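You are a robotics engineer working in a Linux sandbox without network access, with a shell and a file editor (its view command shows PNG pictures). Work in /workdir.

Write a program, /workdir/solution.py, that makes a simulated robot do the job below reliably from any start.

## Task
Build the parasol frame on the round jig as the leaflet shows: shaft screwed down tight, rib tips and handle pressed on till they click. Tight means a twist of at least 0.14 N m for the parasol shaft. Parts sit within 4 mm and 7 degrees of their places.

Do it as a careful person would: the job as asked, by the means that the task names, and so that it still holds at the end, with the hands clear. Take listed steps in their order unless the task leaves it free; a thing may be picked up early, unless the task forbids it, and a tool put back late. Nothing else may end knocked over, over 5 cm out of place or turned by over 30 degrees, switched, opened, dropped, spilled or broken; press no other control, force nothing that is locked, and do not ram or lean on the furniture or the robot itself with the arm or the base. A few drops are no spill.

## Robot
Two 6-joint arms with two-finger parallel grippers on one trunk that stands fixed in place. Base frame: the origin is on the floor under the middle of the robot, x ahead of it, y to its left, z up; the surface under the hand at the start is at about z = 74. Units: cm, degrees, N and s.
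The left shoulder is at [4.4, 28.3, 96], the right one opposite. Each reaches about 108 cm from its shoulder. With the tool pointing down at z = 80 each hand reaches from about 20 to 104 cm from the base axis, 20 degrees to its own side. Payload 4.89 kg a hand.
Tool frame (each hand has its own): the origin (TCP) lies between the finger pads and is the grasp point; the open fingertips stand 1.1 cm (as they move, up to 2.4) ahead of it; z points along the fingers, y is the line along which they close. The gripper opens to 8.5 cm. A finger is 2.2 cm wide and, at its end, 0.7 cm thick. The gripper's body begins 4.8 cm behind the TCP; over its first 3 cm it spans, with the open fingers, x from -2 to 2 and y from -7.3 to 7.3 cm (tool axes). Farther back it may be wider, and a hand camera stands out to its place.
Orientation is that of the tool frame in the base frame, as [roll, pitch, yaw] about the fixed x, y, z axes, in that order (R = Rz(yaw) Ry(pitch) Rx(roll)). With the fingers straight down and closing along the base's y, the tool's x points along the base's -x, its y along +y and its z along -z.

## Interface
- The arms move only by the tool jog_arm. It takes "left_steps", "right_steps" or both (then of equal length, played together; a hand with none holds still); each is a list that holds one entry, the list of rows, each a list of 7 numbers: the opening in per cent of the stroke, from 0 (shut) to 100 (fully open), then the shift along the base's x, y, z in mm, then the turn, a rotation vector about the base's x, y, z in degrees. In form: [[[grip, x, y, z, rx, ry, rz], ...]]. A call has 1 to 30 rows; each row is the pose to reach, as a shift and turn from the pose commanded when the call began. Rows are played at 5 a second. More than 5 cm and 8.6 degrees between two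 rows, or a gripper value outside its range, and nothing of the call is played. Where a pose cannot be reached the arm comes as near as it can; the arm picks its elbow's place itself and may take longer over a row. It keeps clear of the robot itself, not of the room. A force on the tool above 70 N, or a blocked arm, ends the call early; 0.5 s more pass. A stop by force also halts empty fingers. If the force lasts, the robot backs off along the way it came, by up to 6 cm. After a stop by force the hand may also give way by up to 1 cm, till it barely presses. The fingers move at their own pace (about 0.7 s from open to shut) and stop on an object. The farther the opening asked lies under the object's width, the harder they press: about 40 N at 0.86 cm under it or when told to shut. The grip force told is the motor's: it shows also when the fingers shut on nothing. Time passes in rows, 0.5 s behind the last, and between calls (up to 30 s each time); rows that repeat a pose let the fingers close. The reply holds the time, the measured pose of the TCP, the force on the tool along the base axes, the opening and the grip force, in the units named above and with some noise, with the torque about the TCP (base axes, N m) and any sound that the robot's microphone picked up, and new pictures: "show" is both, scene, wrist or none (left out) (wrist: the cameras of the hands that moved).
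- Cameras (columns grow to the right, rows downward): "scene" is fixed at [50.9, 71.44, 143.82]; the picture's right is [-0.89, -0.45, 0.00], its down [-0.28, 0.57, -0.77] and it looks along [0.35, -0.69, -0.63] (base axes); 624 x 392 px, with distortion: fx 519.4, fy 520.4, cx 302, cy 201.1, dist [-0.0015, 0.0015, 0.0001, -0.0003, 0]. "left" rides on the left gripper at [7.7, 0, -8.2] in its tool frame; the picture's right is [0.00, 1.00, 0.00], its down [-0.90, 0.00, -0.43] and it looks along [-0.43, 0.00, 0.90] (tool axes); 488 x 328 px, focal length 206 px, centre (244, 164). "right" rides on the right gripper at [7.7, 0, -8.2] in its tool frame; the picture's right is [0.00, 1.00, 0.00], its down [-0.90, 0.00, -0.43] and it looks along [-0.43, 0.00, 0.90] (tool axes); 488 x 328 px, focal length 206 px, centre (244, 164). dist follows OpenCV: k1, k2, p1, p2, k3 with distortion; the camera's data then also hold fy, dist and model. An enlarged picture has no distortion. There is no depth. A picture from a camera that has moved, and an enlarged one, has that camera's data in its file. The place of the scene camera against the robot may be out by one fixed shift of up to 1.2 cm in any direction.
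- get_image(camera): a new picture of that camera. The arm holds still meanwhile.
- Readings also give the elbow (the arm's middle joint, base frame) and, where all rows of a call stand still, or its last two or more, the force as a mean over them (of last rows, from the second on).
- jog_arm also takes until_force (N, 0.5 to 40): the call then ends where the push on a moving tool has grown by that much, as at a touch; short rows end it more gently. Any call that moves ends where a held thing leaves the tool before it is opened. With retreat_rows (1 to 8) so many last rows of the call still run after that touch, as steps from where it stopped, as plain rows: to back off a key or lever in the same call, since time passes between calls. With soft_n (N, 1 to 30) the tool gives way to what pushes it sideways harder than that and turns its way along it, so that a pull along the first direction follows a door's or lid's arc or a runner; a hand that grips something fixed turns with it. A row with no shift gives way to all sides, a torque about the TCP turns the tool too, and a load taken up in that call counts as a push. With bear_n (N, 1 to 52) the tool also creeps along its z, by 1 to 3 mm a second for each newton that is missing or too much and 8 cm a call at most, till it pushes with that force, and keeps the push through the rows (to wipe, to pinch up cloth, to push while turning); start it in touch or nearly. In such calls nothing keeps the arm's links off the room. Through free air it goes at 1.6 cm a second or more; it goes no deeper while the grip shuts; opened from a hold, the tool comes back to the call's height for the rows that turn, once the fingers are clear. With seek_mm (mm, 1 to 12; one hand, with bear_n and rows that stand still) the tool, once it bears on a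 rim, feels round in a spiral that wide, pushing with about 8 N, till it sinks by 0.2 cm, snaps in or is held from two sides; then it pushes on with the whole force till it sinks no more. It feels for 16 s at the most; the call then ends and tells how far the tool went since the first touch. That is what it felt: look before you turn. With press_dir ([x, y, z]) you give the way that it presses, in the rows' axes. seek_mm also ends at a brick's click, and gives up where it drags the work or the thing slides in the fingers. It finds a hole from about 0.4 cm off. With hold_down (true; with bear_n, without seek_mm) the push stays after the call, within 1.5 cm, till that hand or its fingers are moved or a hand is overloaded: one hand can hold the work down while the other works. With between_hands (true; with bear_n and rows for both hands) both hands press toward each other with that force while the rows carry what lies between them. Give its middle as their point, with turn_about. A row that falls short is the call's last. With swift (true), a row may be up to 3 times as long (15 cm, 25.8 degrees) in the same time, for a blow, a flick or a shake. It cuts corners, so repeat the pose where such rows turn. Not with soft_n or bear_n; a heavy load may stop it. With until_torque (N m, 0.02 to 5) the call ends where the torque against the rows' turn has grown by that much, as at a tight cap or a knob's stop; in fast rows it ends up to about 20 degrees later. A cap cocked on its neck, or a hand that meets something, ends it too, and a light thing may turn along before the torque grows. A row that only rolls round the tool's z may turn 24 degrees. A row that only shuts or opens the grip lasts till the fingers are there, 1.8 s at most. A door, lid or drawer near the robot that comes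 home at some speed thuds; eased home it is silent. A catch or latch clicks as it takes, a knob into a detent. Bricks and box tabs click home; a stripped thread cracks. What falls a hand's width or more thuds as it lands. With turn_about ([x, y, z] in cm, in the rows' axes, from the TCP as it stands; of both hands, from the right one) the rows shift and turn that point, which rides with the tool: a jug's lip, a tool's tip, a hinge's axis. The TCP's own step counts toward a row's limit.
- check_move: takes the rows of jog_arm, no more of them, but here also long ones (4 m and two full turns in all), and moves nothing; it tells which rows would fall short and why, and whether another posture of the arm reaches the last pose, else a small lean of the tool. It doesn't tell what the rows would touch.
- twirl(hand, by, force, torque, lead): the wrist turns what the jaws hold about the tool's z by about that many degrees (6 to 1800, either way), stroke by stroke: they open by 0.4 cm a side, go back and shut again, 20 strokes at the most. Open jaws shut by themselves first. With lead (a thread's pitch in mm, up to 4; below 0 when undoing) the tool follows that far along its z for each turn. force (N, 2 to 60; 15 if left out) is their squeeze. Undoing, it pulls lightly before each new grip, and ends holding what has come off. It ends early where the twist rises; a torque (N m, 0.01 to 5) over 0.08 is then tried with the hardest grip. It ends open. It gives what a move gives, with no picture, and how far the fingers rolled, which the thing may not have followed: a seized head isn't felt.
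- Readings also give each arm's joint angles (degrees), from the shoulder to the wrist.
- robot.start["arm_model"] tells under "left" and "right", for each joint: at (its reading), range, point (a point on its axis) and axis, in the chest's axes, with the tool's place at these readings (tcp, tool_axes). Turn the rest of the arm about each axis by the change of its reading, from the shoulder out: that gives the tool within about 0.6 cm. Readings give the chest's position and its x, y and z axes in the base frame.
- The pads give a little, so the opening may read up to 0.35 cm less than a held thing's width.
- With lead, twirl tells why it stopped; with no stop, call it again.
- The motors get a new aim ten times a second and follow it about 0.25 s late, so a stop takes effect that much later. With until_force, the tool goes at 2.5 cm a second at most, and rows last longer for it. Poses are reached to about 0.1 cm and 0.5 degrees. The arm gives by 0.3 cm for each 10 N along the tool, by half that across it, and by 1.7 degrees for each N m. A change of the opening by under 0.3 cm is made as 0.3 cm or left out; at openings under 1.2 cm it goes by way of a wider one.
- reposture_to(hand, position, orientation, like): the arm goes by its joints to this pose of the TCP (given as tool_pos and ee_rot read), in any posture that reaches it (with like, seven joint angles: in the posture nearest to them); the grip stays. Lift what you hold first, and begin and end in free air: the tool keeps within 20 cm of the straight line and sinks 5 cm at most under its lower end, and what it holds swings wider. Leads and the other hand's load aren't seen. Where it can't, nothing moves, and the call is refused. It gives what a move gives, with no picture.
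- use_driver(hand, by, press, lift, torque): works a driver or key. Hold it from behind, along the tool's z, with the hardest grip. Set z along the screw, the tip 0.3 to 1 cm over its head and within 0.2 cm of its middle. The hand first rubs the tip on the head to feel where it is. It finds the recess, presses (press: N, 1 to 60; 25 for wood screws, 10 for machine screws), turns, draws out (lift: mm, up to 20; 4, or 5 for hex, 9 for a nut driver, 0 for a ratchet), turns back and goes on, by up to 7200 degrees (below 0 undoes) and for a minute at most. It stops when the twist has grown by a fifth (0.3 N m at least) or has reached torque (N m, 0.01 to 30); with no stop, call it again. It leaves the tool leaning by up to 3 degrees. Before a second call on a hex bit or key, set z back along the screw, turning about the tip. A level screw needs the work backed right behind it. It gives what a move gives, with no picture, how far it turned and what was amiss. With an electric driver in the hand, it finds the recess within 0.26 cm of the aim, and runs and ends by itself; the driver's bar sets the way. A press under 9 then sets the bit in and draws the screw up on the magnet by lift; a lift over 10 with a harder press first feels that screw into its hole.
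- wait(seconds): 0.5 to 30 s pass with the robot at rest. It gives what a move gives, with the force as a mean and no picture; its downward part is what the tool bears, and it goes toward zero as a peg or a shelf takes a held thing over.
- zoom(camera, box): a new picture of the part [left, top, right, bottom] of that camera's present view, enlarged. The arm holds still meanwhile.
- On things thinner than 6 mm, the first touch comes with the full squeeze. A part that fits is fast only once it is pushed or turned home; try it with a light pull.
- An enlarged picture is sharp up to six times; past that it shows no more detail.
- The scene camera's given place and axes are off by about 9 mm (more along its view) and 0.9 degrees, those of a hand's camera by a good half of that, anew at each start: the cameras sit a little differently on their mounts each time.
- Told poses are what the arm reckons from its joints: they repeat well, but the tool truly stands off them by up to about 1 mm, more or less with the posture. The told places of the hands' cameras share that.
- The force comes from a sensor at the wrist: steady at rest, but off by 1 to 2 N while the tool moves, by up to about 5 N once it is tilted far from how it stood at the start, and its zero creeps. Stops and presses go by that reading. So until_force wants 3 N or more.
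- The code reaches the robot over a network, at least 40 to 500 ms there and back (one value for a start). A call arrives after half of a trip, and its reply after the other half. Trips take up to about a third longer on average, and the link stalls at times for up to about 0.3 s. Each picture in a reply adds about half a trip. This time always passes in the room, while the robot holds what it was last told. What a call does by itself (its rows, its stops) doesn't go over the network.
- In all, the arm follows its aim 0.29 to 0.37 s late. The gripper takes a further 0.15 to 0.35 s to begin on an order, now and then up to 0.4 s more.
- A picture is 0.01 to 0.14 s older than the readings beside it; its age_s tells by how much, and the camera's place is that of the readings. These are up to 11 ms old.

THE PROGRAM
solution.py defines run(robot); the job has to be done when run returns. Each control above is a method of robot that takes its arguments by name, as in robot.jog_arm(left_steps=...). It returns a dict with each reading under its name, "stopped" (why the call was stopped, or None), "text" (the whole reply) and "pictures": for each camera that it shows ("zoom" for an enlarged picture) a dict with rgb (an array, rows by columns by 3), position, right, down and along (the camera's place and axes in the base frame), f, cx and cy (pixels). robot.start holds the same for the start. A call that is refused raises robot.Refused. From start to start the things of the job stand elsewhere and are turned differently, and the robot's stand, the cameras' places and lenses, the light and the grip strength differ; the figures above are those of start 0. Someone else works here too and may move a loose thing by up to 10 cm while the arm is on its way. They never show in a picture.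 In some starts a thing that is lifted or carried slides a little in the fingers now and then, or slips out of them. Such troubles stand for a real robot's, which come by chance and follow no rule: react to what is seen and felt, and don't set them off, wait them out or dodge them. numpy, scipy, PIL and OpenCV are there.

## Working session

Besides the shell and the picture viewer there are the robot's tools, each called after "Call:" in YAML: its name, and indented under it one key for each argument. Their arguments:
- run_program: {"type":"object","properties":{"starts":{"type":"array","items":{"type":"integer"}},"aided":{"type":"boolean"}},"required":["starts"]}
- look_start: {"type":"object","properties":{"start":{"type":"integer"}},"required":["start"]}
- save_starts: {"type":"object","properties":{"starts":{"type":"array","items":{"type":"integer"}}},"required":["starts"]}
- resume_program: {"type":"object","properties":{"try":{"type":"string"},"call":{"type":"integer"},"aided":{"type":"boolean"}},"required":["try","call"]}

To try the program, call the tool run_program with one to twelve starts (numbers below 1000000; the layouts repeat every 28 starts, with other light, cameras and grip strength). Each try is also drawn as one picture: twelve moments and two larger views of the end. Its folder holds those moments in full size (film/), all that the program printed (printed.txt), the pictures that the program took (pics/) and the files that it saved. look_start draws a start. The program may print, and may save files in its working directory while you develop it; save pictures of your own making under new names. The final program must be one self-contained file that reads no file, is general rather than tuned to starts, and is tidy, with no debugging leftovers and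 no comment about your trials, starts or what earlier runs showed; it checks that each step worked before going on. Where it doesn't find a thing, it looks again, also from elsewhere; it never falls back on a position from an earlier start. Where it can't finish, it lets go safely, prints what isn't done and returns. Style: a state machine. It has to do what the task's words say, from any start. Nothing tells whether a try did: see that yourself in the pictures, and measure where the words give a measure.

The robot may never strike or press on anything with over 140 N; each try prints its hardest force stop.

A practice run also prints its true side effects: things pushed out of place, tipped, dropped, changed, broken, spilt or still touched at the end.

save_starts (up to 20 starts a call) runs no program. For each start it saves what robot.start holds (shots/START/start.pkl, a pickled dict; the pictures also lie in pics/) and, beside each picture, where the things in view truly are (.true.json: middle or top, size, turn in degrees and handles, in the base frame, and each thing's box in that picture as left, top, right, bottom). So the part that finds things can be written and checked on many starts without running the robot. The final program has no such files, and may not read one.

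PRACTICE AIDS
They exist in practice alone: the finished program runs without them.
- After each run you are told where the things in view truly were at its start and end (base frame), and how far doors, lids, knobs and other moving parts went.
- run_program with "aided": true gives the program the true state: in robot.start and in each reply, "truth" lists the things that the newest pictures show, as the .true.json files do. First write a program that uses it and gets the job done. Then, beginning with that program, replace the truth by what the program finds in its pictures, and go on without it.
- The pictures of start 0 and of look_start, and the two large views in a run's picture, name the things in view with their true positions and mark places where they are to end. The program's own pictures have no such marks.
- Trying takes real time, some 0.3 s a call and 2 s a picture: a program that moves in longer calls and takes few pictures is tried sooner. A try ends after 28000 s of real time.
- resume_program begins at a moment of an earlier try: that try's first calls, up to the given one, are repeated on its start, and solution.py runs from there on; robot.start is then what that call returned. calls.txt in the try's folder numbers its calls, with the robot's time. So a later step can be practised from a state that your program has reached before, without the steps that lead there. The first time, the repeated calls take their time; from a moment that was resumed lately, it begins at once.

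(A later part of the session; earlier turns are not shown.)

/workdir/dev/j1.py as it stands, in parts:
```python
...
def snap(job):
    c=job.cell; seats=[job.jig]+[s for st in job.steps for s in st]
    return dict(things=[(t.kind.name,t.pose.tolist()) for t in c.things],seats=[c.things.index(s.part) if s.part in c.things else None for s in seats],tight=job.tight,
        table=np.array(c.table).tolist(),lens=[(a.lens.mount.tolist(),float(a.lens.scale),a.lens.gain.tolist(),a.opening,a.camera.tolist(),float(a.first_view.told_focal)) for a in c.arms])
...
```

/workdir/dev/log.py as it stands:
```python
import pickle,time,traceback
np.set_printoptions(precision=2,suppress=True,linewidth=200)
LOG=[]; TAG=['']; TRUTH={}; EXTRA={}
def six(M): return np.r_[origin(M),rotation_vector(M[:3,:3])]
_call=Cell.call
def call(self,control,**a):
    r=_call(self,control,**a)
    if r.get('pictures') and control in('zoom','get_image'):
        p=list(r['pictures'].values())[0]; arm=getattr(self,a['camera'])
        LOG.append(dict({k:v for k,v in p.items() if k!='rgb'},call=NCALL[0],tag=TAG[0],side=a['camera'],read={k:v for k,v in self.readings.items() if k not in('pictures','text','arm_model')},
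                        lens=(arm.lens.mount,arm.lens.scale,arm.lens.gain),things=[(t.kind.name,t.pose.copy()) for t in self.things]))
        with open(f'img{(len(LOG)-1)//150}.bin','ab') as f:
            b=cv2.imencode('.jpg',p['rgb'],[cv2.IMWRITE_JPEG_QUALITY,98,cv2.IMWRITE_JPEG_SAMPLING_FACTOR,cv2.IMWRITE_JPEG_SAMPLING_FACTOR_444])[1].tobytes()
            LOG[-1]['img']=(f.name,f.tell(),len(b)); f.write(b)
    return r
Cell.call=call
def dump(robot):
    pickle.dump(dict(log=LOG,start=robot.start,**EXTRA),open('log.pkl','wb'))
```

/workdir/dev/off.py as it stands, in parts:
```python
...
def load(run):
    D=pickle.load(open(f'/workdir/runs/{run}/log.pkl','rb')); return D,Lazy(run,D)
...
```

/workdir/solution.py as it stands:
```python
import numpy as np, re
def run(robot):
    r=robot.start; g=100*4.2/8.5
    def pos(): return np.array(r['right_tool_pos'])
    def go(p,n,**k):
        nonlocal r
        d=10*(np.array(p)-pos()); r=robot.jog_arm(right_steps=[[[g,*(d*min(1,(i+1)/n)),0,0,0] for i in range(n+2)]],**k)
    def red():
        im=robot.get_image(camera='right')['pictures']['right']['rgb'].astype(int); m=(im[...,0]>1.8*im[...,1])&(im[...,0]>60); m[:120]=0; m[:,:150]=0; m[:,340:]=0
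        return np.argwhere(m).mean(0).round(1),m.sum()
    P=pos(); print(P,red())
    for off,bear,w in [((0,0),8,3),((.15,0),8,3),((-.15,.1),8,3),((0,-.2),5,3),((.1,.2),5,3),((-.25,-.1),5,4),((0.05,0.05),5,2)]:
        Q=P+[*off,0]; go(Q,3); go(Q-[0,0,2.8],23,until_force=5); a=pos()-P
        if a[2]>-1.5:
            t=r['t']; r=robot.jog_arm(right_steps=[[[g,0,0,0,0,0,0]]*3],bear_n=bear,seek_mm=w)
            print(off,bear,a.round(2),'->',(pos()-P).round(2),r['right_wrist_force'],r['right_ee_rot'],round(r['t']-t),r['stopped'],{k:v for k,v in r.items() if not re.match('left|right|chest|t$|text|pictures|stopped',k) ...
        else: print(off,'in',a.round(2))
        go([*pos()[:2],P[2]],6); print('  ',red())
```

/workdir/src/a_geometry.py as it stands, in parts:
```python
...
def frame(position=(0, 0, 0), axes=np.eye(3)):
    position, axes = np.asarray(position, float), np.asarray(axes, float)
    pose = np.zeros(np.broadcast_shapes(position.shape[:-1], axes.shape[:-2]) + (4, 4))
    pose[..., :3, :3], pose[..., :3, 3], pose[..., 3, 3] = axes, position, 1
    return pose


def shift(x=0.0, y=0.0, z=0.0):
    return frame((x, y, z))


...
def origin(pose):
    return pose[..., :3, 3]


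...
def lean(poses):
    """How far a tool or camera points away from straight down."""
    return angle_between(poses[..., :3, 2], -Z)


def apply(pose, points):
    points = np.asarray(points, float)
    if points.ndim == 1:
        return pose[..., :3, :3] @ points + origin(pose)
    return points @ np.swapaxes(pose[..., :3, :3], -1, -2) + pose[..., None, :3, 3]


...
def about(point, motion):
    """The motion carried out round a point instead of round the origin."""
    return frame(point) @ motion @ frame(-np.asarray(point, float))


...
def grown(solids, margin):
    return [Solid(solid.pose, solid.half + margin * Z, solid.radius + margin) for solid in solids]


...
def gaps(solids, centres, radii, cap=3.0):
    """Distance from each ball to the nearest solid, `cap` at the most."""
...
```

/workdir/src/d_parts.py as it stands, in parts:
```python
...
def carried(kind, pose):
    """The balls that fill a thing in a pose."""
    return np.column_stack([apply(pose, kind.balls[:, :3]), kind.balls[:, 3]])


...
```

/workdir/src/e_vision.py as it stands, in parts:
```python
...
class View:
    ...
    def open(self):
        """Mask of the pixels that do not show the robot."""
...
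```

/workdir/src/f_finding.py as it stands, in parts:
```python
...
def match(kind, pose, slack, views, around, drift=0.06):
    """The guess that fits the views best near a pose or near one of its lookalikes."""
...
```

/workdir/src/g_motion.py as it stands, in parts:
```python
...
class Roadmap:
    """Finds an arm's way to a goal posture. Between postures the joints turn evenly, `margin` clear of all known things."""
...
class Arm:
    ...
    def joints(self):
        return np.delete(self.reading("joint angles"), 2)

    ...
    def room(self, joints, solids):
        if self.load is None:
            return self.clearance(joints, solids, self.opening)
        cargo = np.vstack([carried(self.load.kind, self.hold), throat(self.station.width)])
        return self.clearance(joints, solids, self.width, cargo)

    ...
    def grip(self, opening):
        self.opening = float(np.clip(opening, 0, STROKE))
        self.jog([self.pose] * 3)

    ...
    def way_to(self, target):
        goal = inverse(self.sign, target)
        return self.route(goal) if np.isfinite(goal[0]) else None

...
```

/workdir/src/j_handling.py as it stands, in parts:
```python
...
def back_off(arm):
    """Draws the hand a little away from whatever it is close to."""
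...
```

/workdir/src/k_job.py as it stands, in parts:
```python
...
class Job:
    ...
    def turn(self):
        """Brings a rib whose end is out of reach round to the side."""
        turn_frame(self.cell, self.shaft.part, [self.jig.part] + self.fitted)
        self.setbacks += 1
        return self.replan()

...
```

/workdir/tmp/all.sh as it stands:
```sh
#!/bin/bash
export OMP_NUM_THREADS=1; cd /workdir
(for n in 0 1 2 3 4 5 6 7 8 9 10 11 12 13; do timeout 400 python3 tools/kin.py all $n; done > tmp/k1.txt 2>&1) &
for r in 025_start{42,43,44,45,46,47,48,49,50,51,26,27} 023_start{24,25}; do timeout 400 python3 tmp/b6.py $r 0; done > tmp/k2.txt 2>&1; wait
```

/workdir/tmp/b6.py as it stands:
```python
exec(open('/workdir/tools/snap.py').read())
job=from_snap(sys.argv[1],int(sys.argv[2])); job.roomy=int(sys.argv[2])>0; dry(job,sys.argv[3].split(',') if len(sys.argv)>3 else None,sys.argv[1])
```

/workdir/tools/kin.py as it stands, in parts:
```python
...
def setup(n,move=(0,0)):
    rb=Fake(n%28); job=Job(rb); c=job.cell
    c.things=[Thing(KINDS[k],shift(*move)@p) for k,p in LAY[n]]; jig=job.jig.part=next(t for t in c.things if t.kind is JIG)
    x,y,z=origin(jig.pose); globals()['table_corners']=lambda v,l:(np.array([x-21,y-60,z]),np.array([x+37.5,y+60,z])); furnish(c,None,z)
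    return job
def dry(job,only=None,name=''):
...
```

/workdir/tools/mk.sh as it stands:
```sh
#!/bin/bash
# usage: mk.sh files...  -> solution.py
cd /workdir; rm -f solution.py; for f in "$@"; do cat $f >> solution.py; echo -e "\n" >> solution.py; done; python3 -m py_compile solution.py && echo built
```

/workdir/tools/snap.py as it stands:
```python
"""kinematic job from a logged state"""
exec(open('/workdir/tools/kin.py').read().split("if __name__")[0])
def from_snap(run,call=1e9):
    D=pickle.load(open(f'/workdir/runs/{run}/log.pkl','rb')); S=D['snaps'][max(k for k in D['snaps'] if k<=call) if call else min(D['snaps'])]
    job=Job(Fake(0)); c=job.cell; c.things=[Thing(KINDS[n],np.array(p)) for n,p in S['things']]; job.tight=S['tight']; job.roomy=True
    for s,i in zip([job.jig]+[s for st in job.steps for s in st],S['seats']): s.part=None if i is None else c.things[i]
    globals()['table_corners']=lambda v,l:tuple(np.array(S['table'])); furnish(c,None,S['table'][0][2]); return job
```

```bash
cd /workdir && cat src/h_survey.py src/f_finding.py
```

```text
# ---------------------------------------------------------------- getting to know the workplace

TABLE_HEIGHT = 74.0
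TALLEST_THING = 27.0
CALIBRATION_AIMS = [(-18, 0, 0), (-14, 28, 0), (-14, -28, 0), (-20, 0, 0), (-5, 30, 0), (-5, -30, 0), (-18, 0, 0)]
INVENTORY = {LEAFLET: 1, RACK: 1, STAND: 1, TRAY: 1, CROWN: 1, HANDLE: 1, RUNNER: 1, SHAFT: 1, KEEPER: 1, TIP: 6, RIB: 6}


def novelty(cameras, used):
    """How far camera poses are from the most alike of those used before, in cm and degrees."""
    return np.min([norm(origin(cameras) - origin(pose), axis=-1) + angle_between(cameras[..., :3, 2], pose[:3, 2])
                   + 0.3 * angle_between(cameras[..., :3, 0], pose[:3, 0]) for pose in used] or [0], axis=0)


def furnish(cell, views, level):
    """Takes the table's place from the views. It stands in a corner, with a door frame before it in the right wall."""
    (front, right, _), (back, _, _) = cell.table = table_corners(views, level)
    cell.furniture = [block((0, 200), (-200, 200), (0, level)), block((back, 200), (-200, 200), (0, 250)),
                      block((0, 200), (-200, right), (0, 250)), block((0, front - 6), (-200, right + 3), (0, 250))]


def unexplored(cell):
    """A stand-in for whatever may be on the table."""
    near, far = cell.table
    return Thing(Kind("unknown", [block(*zip(near, far + TALLEST_THING * Z))], {}), frame())


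def orient(cell, spread):
    """Finds the table and the jig from places that vary by `spread`, and calibrates both hand cameras on the jig."""
    overview = [arm.first_view for arm in cell.arms]
    for arm in cell.arms:
        arm.opening = 1.5
        arm.travel(frame([68, -20 * arm.sign, 114] + spread * cell.random.uniform([-1, -1, 0], 1)) @ DOWN)
        overview.append(arm.picture())
        arm.lens.balance(overview[-1].raw)
    furnish(cell, overview, TABLE_HEIGHT)
    jig = Search(overview, cell.table, [], drift=0.6).find(JIG)
    if jig is None:
        raise Trouble("the jig is not in sight")
    cell.things, guesses = [unexplored(cell)], []
    for arm in cell.arms:
        arm.other.park()
        views = []
        for aim in CALIBRATION_AIMS:
            used = [view.pose for view in views]
            arm.face(jig.middle, (38, 44, 52), lambda cameras: (lean(cameras) / 40) ** 2 - novelty(cameras, used) / 20, aim)
            views.append(arm.picture(apply(jig.pose, JIG.points)))
        guesses.append(Guess(JIG, jig.pose, (2, 2, 0.3, 0, 0, 5)))
        for reach in (1.2, 0.3):
            refine(guesses[-1:], views, reach, lens=arm.lens)
        if guesses[-1].support < 0.6:
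            raise Trouble(f"the {arm.side} camera's pictures of the jig do not agree")
    offset, rotation = difference(guesses[1].pose, guesses[0].pose)
    jig.pose = about(jig.middle, twist(np.r_[offset, rotation] / 2)) @ guesses[0].pose
    return jig


def survey(cell, jig, fitted, earlier, seats, spot):
    """Looks over the whole table, from other camera poses than the `earlier` ones, and finds the loose things anew.

    If a part for one of the `seats` was lost at a `spot`, that is looked at more closely. Returns the camera poses.
    """
    known = [thing for thing in cell.things if thing.kind in INVENTORY]
    (_, right, level), (_, left, _) = cell.table
    patches = [shift(jig.middle[0], y, level) for y in np.linspace(left - 22, right + 16, 9)]
    patches += [] if spot is None else list(frame(np.clip(spot + ring(4, 0, 4), *cell.table) + 3 * Z))
    views, used = [], []
    for patch in sorted(patches, key=lambda patch: -patch[1, 3]):
        arm = cell.left if patch[1, 3] > jig.middle[1] else cell.right
        arm.other.park()
        arm.face(origin(patch), (36, 42, 48),
                 lambda cameras: ((lean(cameras) - 28) / 13) ** 2 + cameras[..., 2, 3] / 20
                 - novelty(cameras, earlier + used) / 30)
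        views += [arm.picture(), arm.picture(apply(patch, ring(13, 0)))]
        used.append(views[-1].pose)
    furnish(cell, views, origin(jig.pose)[2])
    search = Search(views, cell.table, [jig] + fitted)
    if all(thing.kind is not KEEPER for thing in fitted):
        search.things = [thing for thing in search.things if not (thing.kind is RIB and search.unseated(thing))]
    for kind, count in INVENTORY.items():
        for _ in range(count - sum(thing.kind is kind for thing in search.things)):
            poses = [seat.pose for seat in seats if seat.kind is kind]
            if not search.find(kind, poses, spot if poses else None):
                search.things += [thing for thing in known if thing.kind is kind and not kind.stations]
                break
    cell.things = search.things
    return used
# ---------------------------------------------------------------- finding things on the table

GRID = 0.25
BERTHED = (0.3, 0.3, 0.06, 0.5, 0.5, 1)
RESTING = (1.0, 1.0, 0.06, 0.3, 0.3, 15)
HELD_FAST = (0.03, 0.08, 0.04, 0.5, 0.7, 0.5)
SLID = (0.4, 0.1, 0.4, 0.7, 6, 0.7)
JOLTED = (0.3, 0.3, 0.5, 4, 4, 3)
ASKEW = (1.0, 1.0, 1.0, 15, 15, 15)


def lattice(low, high, level, step):
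    xs, ys = np.meshgrid(np.arange(low[0], high[0], step), np.arange(low[1], high[1], step), indexing="ij")
    return np.stack([xs, ys, np.full(xs.shape, float(level))], -1)


def fuse(material, views, points):
    """Mean likeness of points to a material; near and steep views count most."""
    total, weight = 0, 1e-12
    for view in views:
        values, rays = view.shows(material, points), origin(view.pose) - points
        trust = np.isfinite(values) * np.abs(rays[..., 2]) / (rays ** 2).sum(-1) ** 2
        total, weight = total + trust * np.nan_to_num(values), weight + trust
    return (total / weight).astype(np.float32)


def table_corners(views, level):
    """The near right and the far left corner of the green top."""
    points = lattice((10, -110), (160, 110), level, 0.5)
    mask = cv2.morphologyEx((fuse(green, views, points) > 0.5).astype(np.uint8), cv2.MORPH_OPEN, np.ones((5, 5)))
    count, labels, sizes, _ = cv2.connectedComponentsWithStats(mask)
    if count < 2:
        raise Trouble("the table is not in sight")
    top = np.isin(labels, 1 + np.flatnonzero(sizes[1:, 4] > 0.3 * sizes[1:, 4].max()))
    rows, columns = (np.flatnonzero(sums > 0.25 * sums.max()) for sums in (top.sum(1), top.sum(0)))
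    return points[rows[0], columns[0]], points[rows[-1], columns[-1]]


def stencil(pieces):
    """Weights that tell the footprint of convex pieces from a band round it."""
    half = int(max(np.abs(piece[:, :2]).max() for piece in pieces) / GRID) + 5
    inside = np.zeros((2 * half + 1,) * 2, np.uint8)
    for piece in pieces:
        cv2.fillConvexPoly(inside, cv2.convexHull(np.rint(half + piece[:, 1::-1] / GRID).astype(np.int32)), 1)
    band = cv2.dilate(inside, cv2.getStructuringElement(cv2.MORPH_ELLIPSE, (7, 7))) - inside
    return (inside / inside.sum() - band / band.sum()).astype(np.float32)


def match(kind, pose, slack, views, around, drift=0.06):
    """The guess that fits the views best near a pose or near one of its lookalikes."""
    def fit(start):
        guess = Guess(kind, start, slack, around=around)
        if views:
            refine([guess], views, np.clip(0.12 * kind.radius, 0.6, 3), drift)
        return guess

    first = fit(pose)
    others = [fit(first.pose @ lookalike) for lookalike in kind.lookalikes if first.rating > 0.25]
    best = max([first] + others, key=lambda guess: guess.rating)
    best.pose = kind.spun_like(best.pose, pose)
    return best


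def distinct(kind, scores, poses, most):
    """The best scored poses that differ from each other."""
    kept, centred = [], frame(kind.middle)
    for i in np.argsort(scores)[::-1]:
        if scores[i] < 0.15 or len(kept) == most:
            break
        if not any(within(kind.spun_like(poses[i], other) @ centred, other @ centred, 1.2, 25) for other in kept):
            kept.append(poses[i])
    return kept


class Search:
    """Looks for things in a set of views. Each find is added to `things`, which are not found twice."""

    def __init__(self, views, table, things, drift=0.06):
        self.views, self.corners, self.things, self.drift = views, table, things, drift
        self.table = lattice(*table, table[0][2], GRID)
        self.maps = {}

    @property
    def solids(self):
        return [solid for thing in self.things for solid in thing.solids]

    def floor(self):
        """The table's points, raised to the tops of the holders on it."""
        points = self.table.copy()
        for top in (thing.solids[0] for thing in self.things if not thing.kind.stations):
            points[gaps([top], self.table + 0.3 * Z, 0) < 0, 2] = origin(top.pose)[2] + top.half[2]
        return points

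    def chart(self, kind, material, floor, height):
        """Likeness to a material at a height over the floor, without what known things account for."""
        points = floor + height * Z
        if not kind.stations:
            return fuse(material, self.views, points) * (floor[..., 2] == self.table[..., 2])
        if (material, height) not in self.maps:
            self.maps[material, height] = fuse(material, self.views, points)
        alike = [solid for thing in self.things if material in thing.kind.shapes for solid in thing.solids]
        return self.maps[material, height] * (gaps(alike, points, 0.3) > 0)

    def sightings(self, kind):
        """Resting poses whose footprints stand out in the charts."""
        floor, rated = self.floor(), []
        for leaning in kind.leanings:
            rests = kind.rests(leaning, min(ROUND, np.degrees(0.45 / min(kind.radius, 8))))
            charts = {material: self.chart(kind, material, floor, min(apply(rests[0], np.vstack(pieces))[:, 2].mean(), 2.5))
                      for material, pieces in kind.shapes.items()}
            for rest in rests:
                score = sum(cv2.filter2D(charts[material], -1, stencil([apply(rest, piece) for piece in pieces]))
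                            for material, pieces in kind.shapes.items())
                rated.append((score.max(), frame(floor.reshape(-1, 3)[score.argmax()]) @ rest))
        return distinct(kind, *zip(*rated), 6 + 2 * len(kind.leanings))

    def strays(self, kind, spot, step=0.25, count=40000):
        """Poses in any attitude round a spot that fill space of the kind's colours in which nothing known stands."""
        low, high = np.clip([spot - 19, spot + 19], *self.corners)
        points = np.stack([lattice(low, high + step, low[2] + height, step) for height in np.arange(0, 11, step)])
        space = np.array([np.max([fuse(material, self.views, layer) for material in kind.shapes], 0) for layer in points])
        space[space > 0.2] *= gaps(self.solids, points[space > 0.2], 0.15) > 0
        seeds = points[space - uniform_filter(space, int((2 * np.ptp(kind.points, axis=0).min() + 1) / step)) > 0.35]
        if not len(seeds):
            return []
        random, reach = np.random.default_rng(0), np.ptp(kind.points, axis=0) / 2 + 1
        probes = random.uniform(-reach, reach, (20000, 3))
        outside = gaps(kind.solids, probes + kind.middle, 0)
        inner, band = probes[outside < -0.08][:50], probes[np.abs(outside - 0.6) < 0.2][:50]

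        def score(poses):
            within, around = (map_coordinates(space, (apply(poses, each) - low).T[[2, 0, 1]] / step, order=1).T.mean(-1)
                              for each in (inner, band))
            return within - around

        poses = frame(random.choice(seeds, count), Rotation.random(count, random).as_matrix())
        poses = poses @ frame(-random.choice(inner, count))
        poses = poses[angle_between(poses[:, :3, 2], Z) < max(kind.leanings) + 60]
        poses = poses[np.argsort(np.concatenate([score(some) for some in np.array_split(poses, 10)]))[-200:]]
        for spread in np.geomspace(0.5, 0.05, 20):
            shifts, turns = random.normal(0, spread, (2, 40, 3)) * np.linspace(0, 1, 40)[:, None]
            trials = poses[:, None] @ frame(shifts * reach / 2, Rotation.from_rotvec(turns * reach / reach.max() / 1.5).as_matrix())
            poses = trials[np.arange(len(poses)), score(trials).argmax(1)]
        return distinct(kind, score(poses), poses @ frame(-kind.middle), 8)

    def berths(self, kind):
        """Poses in the holders' berths that no known thing takes up."""
        poses = [thing.pose @ berth for thing in self.things for berth in thing.kind.berths.get(kind, [])]
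        return [pose for pose in poses if all(norm(origin(pose) - origin(thing.pose)) > 1 for thing in self.things)]

    def test(self, kind, pose, slack):
        """Refines a pose in the views that show it largest."""
        middle = apply(pose, kind.middle)
        views = [view for view in self.views if np.isfinite(view.shows(green, apply(pose, kind.points))).mean() > 0.4]
        views.sort(key=lambda view: view.grain(middle))
        coarsest = max([kind.radius / 60] + [1.5 * view.grain(middle) for view in views[:2]])
        views = [view for view in views if view.grain(middle) < coarsest][:4 + int(kind.radius / 4)]
        return match(kind, pose, slack, views, self.solids, self.drift)

    def unseated(self, rib):
        """Whether the views show that a fitted rib has left its place, or lies too high at the crown or the fork."""
        others = Search(self.views, self.corners, [thing for thing in self.things if thing is not rib])
        guess = others.test(RIB, rib.pose, JOLTED)
        rise = max(((guess.pose - rib.pose) @ rib_point(radius))[2, 3] for radius in (RIB_PIN[0], FORK_SPAN[0]))
        return guess.seen > 1 and (guess.support < 0.22 or rise > 0.55)

    def has_room(self, guess):
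        """Whether a guess lies on the table and outside of the known things."""
        centres = carried(guess.kind, guess.pose)[:, :3]
        on_table = (centres[:, 0] < self.table[-1, -1, 0] - 1) & (centres[:, 1] > self.table[0, 0, 1] + 1)
        return (on_table & (gaps(guess.around, centres, 0) > 0)).mean() > 0.85

    def astray(self, kind, seats, spot):
        """Guesses in the seats and round a spot, made with all that might be taken for the kind masked out."""
        alike = [thing for thing in self.things if thing.kind is LEAFLET or thing.kind.shapes.keys() & kind.shapes.keys()]
        masks = grown([solid for thing in alike for solid in thing.solids], 0.25)
        search = Search([view.without(masks) for view in self.views], self.corners, self.things)
        guesses = [search.test(kind, pose, ASKEW) for pose in search.strays(kind, spot)]
        return [self.test(kind, pose, ASKEW) for pose in seats] + list(filter(self.has_room, guesses))

    def right_way_round(self, rib):
        """A rib's bar looks the same end for end; the bright spigot tells how it lies."""
        poses = rib @ RIB_CHORD @ turn(Z, [0, 180]) @ inv(RIB_CHORD)
        return poses[fuse(steel, self.views, apply(poses @ RIB_END, np.outer([0.3, 0.6, 0.9], Z))).sum(1).argmax()]

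    def find(self, kind, seats=(), spot=None):
        """The best supported thing of a kind, or None. If one was lost at a spot, it need not lie flat."""
        berthed = [guess for pose in self.berths(kind) if (guess := self.test(kind, pose, BERTHED)).rating > 0.4]
        resting = berthed or [guess for pose in self.sightings(kind)
                              if (guess := self.test(kind, pose, RESTING)).rating > 0.52 and self.has_room(guess)]
        need, astray = max([0.52] + [guess.rating + 0.06 for guess in resting]), []
        if spot is not None and not berthed and need < 0.92:
            astray = [guess for guess in self.astray(kind, seats, spot) if guess.rating > need]
        if not resting + astray:
            return None
        pose = max(resting + astray, key=lambda guess: guess.rating).pose
        self.things.append(Thing(kind, self.right_way_round(pose) if kind is RIB and not berthed else pose, bool(astray)))
        return self.things[-1]
```

```bash
cd /workdir && cat > tmp/hz.py <<'E'
import pickle,numpy as np,glob,re,collections
A=collections.defaultdict(list)
for d in sorted(glob.glob('/workdir/runs/02[35]_*')):
    S=pickle.load(open(d+'/log.pkl','rb'))['snaps']; J=np.array(dict(S[min(S)]['things'])['jig'])[:3,3]; key=None
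    for l in open(d+'/trace.txt'):
        m=re.match(r'([A-Z_]+) call',l)
        if m:
            st=m.group(1)
            if st=='CHECK' and key: A[key].append((round(top),rows)); key=None
        m=re.match(r'\s+leg (\w+) (.*?) w .*\[(.*?)\]$',l)
        if m and m.group(2)!='rib':
            e=np.array(m.group(3).split(),float)-J; key=(m.group(2),m.group(1)[0],int(round(np.degrees(np.arctan2(e[1],e[0]))/30)*30) if 'tip' in m.group(2) else 0); top=rows=0
        m=re.match(r'\s+\d+ (\w) (\d+) uf \[.*?, .*?, (.*?)\]',l)
        if m and key and st=='INSERT': top=max(top,float(m.group(3))-74); rows+=int(m.group(2))
for k in sorted(A): print(k,sorted(t for t,r in A[k]),'rows',round(np.mean([r for t,r in A[k]])))
E
python3 tmp/hz.py; for f in runs/02[35]*/trace.txt; do awk -v f=${f:14:2} '/ leg /{leg=$3 $4} /^[A-Z_]+ call/{st=$1} /held thing left/&&!/!!/{print f,leg,st,$5,$6,$7} /held thing l$/{print f,leg,st,$5,$6,$7}' $f; done | tr '\n' '|'
```

```text
('crown', 'r', 0) [8, 10, 10, 11, 11, 11, 11, 11, 11, 12, 12, 12, 12, 12, 12, 12, 12, 12, 12, 12, 12, 13, 13, 13] rows 112
('handle', 'l', 0) [27] rows 74
('handle', 'r', 0) [25, 25, 25, 26, 26, 26, 26, 26, 26, 26, 27, 27, 27, 27, 27, 27, 27, 27, 27, 27, 28] rows 69
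('keeper disc', 'l', 0) [12, 17] rows 80
('keeper disc', 'r', 0) [12, 12, 12, 13, 13, 13, 13, 13, 13, 13, 13, 13, 13, 13, 13, 14, 14, 14, 14, 15, 19] rows 67
('rib tip', 'l', -150) [14] rows 45
('rib tip', 'l', 30) [11, 11, 11, 11, 11, 12, 12, 12, 13, 13, 13, 13, 14, 14, 14, 14, 15, 33, 35] rows 73
('rib tip', 'l', 90) [12] rows 73
('rib tip', 'r', -150) [11, 11, 11, 11, 11, 11, 11, 11, 11, 11, 11, 11, 11, 11, 11, 11, 11, 11, 11, 12, 12] rows 50
('rib tip', 'r', -90) [11, 11, 11, 11, 11, 11, 11, 11, 11, 11, 11, 11, 11, 11, 11, 11, 11, 11, 11, 11, 11, 12] rows 38
('rib tip', 'r', -30) [11, 11, 11, 11, 11, 11, 11, 11, 11, 11, 11, 11, 11, 11, 11, 11, 11, 11, 11, 11, 12, 12] rows 47
('rib tip', 'r', 30) [14, 15, 15] rows 67
('rib tip', 'r', 90) [13, 13, 13, 13, 13, 13, 13, 14, 14, 14, 14, 14, 14, 15, 16, 21, 22, 23, 23, 24, 24] rows 76
('rib tip', 'r', 150) [13, 14, 14, 14, 15, 15, 15, 15, 15, 15, 15, 15, 15, 15, 16, 16, 16, 16, 18, 18, 23] rows 74
('runner', 'l', 0) [26] rows 99
('runner', 'r', 0) [25, 25, 25, 25, 25, 25, 25, 25, 26, 26, 26, 26, 26, 26, 26, 26, 26, 26, 27, 27, 27, 27] rows 114
('shaft', 'r', 0) [19, 19, 19, 19, 19, 19, 19, 19, 19, 19, 19, 19, 19, 19, 19, 23, 23, 23, 23, 23, 23, 23, 24] rows 28
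15 ribw PICK [74.04, 27.79, 80.93]|15 ribtip INSERT [74.85, -21.56, 82.45]|15 ribtip INSERT [92.38, -21.03, 90.59]|15 ribtip INSERT [70.34, -43.79, 80.64]|15 ribtip INSERT [89.02, -26.17, 83.4]|17 ribtip INSERT [90.56, 10.65, 98.06]|20 ribw PICK [70.34, 20.85, 80.75]|23 keeperdisc INSERT [81.43, -42.31, 80.04]|24 ribw PICK [78.14, 23.82, 81.15]|24 ribw PICK [78.14, 23.72, 81.26]|24 ribw PICK [77.94, 26.82, 81.23]|25 ribw PICK [82.09, 20.48, 81.19]|26 ribtip PICK [73.22, -41.56, 80.68]|26 ribtip SET_DOWN [80.92, -39.41, 80.18]|42 ribw PICK [82.83, 4.57, 80.61]|42 ribtip INSERT [84.54, -51.26, 80.53]|44 ribtip INSERT [69.76, -16.36, 82.51]|48 ribw PICK [70.44, 20.95, 80.97]|48 ribw PICK [71.11, 17.88, 81.44]|
```

```bash
cd /workdir && sleep 570; grep -c "==" tmp/k1.txt tmp/k2.txt
```

```text
tmp/k1.txt:7
tmp/k2.txt:7
```

```bash
cd /workdir && for i in $(seq 57); do pgrep -f tmp/all.sh >/dev/null || break; sleep 10; done; cat tmp/k1.txt tmp/k2.txt | awk '/^==/{n=gsub(/\|/,"|"); t=gsub(/table/,"table"); p=gsub(/pass/,"pass"); u=gsub(/TURN/,"TURN"); match($0,/t=[0-9]* cpu=[0-9]*/); print $2,substr($0,RSTART,RLENGTH),"legs",n+1,"table",t,"pass",p,"turn",u; next} !/is built/{print}' | cut -c1-150
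```

```text
0 t=1006 cpu=65 legs 23 table 6 pass 0 turn 0
1 t=987 cpu=69 legs 23 table 6 pass 0 turn 0
2 t=1039 cpu=70 legs 24 table 7 pass 0 turn 0
3 t=1020 cpu=72 legs 23 table 6 pass 0 turn 0
4 t=1128 cpu=85 legs 26 table 6 pass 0 turn 0
5 t=1022 cpu=82 legs 23 table 6 pass 0 turn 0
6 t=1008 cpu=80 legs 23 table 6 pass 0 turn 0
7 t=1028 cpu=72 legs 23 table 6 pass 0 turn 0
8 t=1028 cpu=65 legs 23 table 6 pass 0 turn 0
9 t=1012 cpu=67 legs 23 table 6 pass 0 turn 0
10 t=1033 cpu=67 legs 23 table 6 pass 0 turn 0
11 t=1018 cpu=67 legs 23 table 6 pass 0 turn 0
12 t=989 cpu=57 legs 23 table 6 pass 0 turn 0
13 t=1057 cpu=64 legs 24 table 7 pass 0 turn 0
025_start42 t=1019 cpu=59 legs 23 table 6 pass 0 turn 0
025_start43 t=1025 cpu=64 legs 23 table 6 pass 0 turn 0
025_start44 t=1025 cpu=65 legs 24 table 7 pass 0 turn 0
025_start45 t=1027 cpu=90 legs 24 table 7 pass 0 turn 0
025_start46 t=1029 cpu=75 legs 23 table 6 pass 0 turn 0
025_start47 t=1062 cpu=86 legs 24 table 7 pass 0 turn 0
025_start48 t=993 cpu=79 legs 23 table 6 pass 0 turn 0
025_start49 t=1005 cpu=75 legs 23 table 6 pass 0 turn 0
025_start50 t=988 cpu=74 legs 23 table 6 pass 0 turn 0
025_start51 t=1011 cpu=68 legs 23 table 6 pass 0 turn 0
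025_start26 t=999 cpu=63 legs 23 table 6 pass 0 turn 0
025_start27 t=1005 cpu=62 legs 23 table 6 pass 0 turn 0
023_start24 t=991 cpu=56 legs 23 table 6 pass 0 turn 0
023_start25 t=998 cpu=59 legs 23 table 6 pass 0 turn 0
```

```bash
cd /workdir && tools/e <<'E'
sub('g_','range(3 if self.load else 1)','range(6 if self.load else 1)')
E
cat > tmp/mv.py <<'E'
exec(open('/workdir/tools/snap.py').read())
import io,contextlib
SETBACKS_PER_PART=5
RUNS=['025_start%d'%n for n in(42,43,44,45,46,47,48,49,50,51)]+['023_start24','023_start25','025_start26','025_start27']
def case(seed):
    R=np.random.default_rng(seed); n=int(R.integers(28)); job=setup(n) if n<14 else from_snap(RUNS[n-14],0); c=job.cell; job.roomy=False
    G=[[CROWN],[KEEPER],[RUNNER],[HANDLE],[STAND,SHAFT],[TRAY,TIP],[RACK,RIB]][R.choice(7,p=[.2,.2,.2,.2,.1,.05,.05])]
    T=[t for t in c.things if t.kind in G]; others=[s for t in c.things if t not in T for s in t.solids]
    for _ in range(200):
        M=about(T[0].middle,turn(Z,R.uniform(-20,20)))@frame(origin(turn(Z,R.uniform(0,360))@shift(R.uniform(4,10))))
        B=np.vstack([carried(t.kind,M@t.pose) for t in T])
        if gaps(others,B[:,:3],B[:,3]).min()>.3 and (B[:,:2]>c.table[0][:2]+2).all() and (B[:,:2]<c.table[1][:2]-2).all(): break
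    for t in T: t.pose=M@t.pose
    return job,G,T,n
if __name__=='__main__' or 1:
  for seed in range(int(sys.argv[1]),int(sys.argv[2])):
    job,G,T,n=case(seed); at=T[0].middle; o=io.StringIO()
    with contextlib.redirect_stdout(o): dry(job,[G[-1].name])
    L=o.getvalue().splitlines()
    print(seed,n,G[-1].name,at[:2].round(),'OK' if 'is built' in L[-2] else 'FAIL',len(L)-2,L[0][:60] if len(L)>2 else '',L[-1][3:110],flush=True)
E
export OMP_NUM_THREADS=1; (timeout 1100 python3 tmp/mv.py 0 150 > tmp/o1.txt 2>&1 &); (timeout 1100 python3 tmp/mv.py 1000 1150 > tmp/o2.txt 2>&1 &); sleep 575; cat tmp/o1.txt tmp/o2.txt | wc -l
```

```text
176
```

```bash
cd /workdir && sleep 530; cat tmp/o1.txt tmp/o2.txt | wc -l; cat tmp/o1.txt tmp/o2.txt | grep -v "OK 0" | cut -c1-200
```

```text
300
18 25 handle [118. -35.] FAIL 5 NUDGE: no hand reaches the handle  jig [87. -9.] t=6 cpu=5 
58 14 shaft [ 96. -31.] OK 1 the right arm has no free way to [ 42. -30. 106.]  jig [ 87. -14.] t=59 cpu=10 haft:r1 0>0 e38 -98
59 22 shaft [ 76. -33.] OK 1 the right arm has no free way to [ 42. -30. 106.]  jig [82. -4.] t=60 cpu=9 haft:r1 0>0 e42 -106
112 5 shaft [ 88. -46.] OK 1 the right arm has no free way to [ 42. -30. 106.]  jig [82. -9.] t=88 cpu=11 haft:r1 0>0 e49 171
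1017 27 shaft [ 85. -50.] OK 1 the right arm has no free way to [ 42. -30. 106.]  jig [ 82. -14.] t=60 cpu=9 haft:r1 0>0 e55 150
1028 16 keeper disc [112. -19.] FAIL 5 NUDGE: no hand reaches the keeper disc  jig [82.  1.] t=20 cpu=4 
1137 23 shaft [ 90. -36.] OK 1 the right arm has no free way to [ 42. -30. 106.]  jig [82. -4.] t=58 cpu=9 haft:r1 0>0 e41 152
1146 4 rib [98. 26.] OK 1 the left arm has no free way to [ 42.  30. 106.]  jig [92. -4.] t=453 cpu=33 rib:l2 40>40 e31 -30 | rib:r2 40>40 e44 30 | rib:l3 50>50 e8 -90 | rib:l3 0>0 e
```

```bash
cd /workdir && cat > tmp/mv2.py <<'E'
exec(open('/workdir/tmp/mv.py').read().split("if __name__")[0])
new=Roadmap.needed
def old(self,room,gone): return np.minimum(room-.15+self.margin*gone/30,self.margin)
for seed in map(int,sys.argv[1:]):
    job,G,T,n=case(seed); job.finish=lambda:None; dry(job,[G[-1].name]); c=job.cell; arm=c.right
    for k in range(3):
        print(six(arm.pose),lean(arm.pose),arm.joints,{t.kind.name+str(i):round(r,2) for i,t in enumerate(c.things) if (r:=float(arm.room(arm.joints[None],t.solids)[0]))<2},arm.room(arm.joints[None],grown(c.left.solids,3)))
        for f in (old,new):
            Roadmap.needed=f; print('  ',f.__name__,[arm.way_to(arm.home) is not None for _ in range(4)])
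        back_off(arm)
E
timeout 500 python3 tmp/mv2.py 58 112
```

```text
==  jig [ 87. -14.] t=52 cpu=3 haft:r1 0>0 e38 -98
[  87.26  -14.04   94.89 -109.55  142.75    0.09] 0.07784170939365119 [ 10.    57.07  32.96  90.05  89.93 -65.01] {'handle6': -0.6, 'shaft8': 0.47} [3.]
   old [True, True, True, True]
   needed [False, False, False, False]
[  87.26  -14.04   97.89 -109.55  142.75    0.09] 0.07784170939365119 [  9.99  57.39  27.96  85.37  89.93 -65.01] {'handle6': -0.53, 'shaft8': 0.92} [3.]
   old [True, True, True, True]
   needed [False, False, False, False]
[  87.26  -14.05  100.89 -109.55  142.75    0.09] 0.07784170939365119 [  9.99  58.64  21.12  79.78  89.93 -65.02] {'handle6': 0.51} [3.]
   old [True, True, True, True]
   needed [True, True, True, True]
==  jig [82. -9.] t=79 cpu=4 haft:r1 0>0 e49 171
[ 82.26  -9.02  94.87 178.46 -23.5    0.08] 0.048942211692225276 [  14.11   50.85   44.67   95.56   90.02 -150.89] {'handle6': -0.6, 'shaft8': 0.47} [2.99]
   old [True, True, True, True]
   needed [False, False, False, False]
[ 82.26  -9.02  97.87 178.46 -23.5    0.08] 0.048942211692225276 [  14.11   50.49   40.95   91.48   90.02 -150.89] {'handle6': -0.53, 'shaft8': 0.92} [3.]
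   old [True, True, True, True]
   needed [False, False, False, False]
[ 82.25  -9.02 100.87 178.46 -23.5    0.08] 0.048942211692225276 [  14.11   50.57   36.4    87.02   90.02 -150.89] {'handle6': 0.51} [3.]
   old [True, True, True, True]
   needed [True, True, True, True]
```

```bash
cd /workdir && tools/e <<'E'
sub('k_', '''            if arm.gripping != bool(arm.load):
                arm.load = None
                arm.grip(arm.width + PLAY)
''', '''            if arm.load and not arm.gripping:
                arm.load.pose = shift(z=self.cell.table[0][2] - arm.load.bottom) @ arm.load.pose
            if arm.gripping != bool(arm.load):
                arm.load = None
                arm.grip(arm.width + PLAY)
''', '''A part that is not held any more is looked for."""''', '''A part that is not held any more has fallen, and is looked for."""''')
sub('d_', '''        return apply(self.pose, self.kind.middle)''', '''        return apply(self.pose, self.kind.middle)

    @property
    def bottom(self):
        return apply(self.pose, self.kind.points)[:, 2].min()''')
sub('j_', '''    bottom = apply(part.pose, part.kind.points)[:, 2].min()
''', '', 'max(bottom + 0.17,', 'max(part.bottom + 0.17,')
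E
tools/mk.sh src/*.py dev/log.py dev/j1.py; cp -r src bak/src_10; OMP_NUM_THREADS=1 timeout 500 python3 tmp/b6.py 025_start46 487 "runner"
```

```text
built
The parasol frame is built.
== 025_start46 jig [87.  1.] t=51 cpu=3 nner:r0 50>51 e74 -164
```

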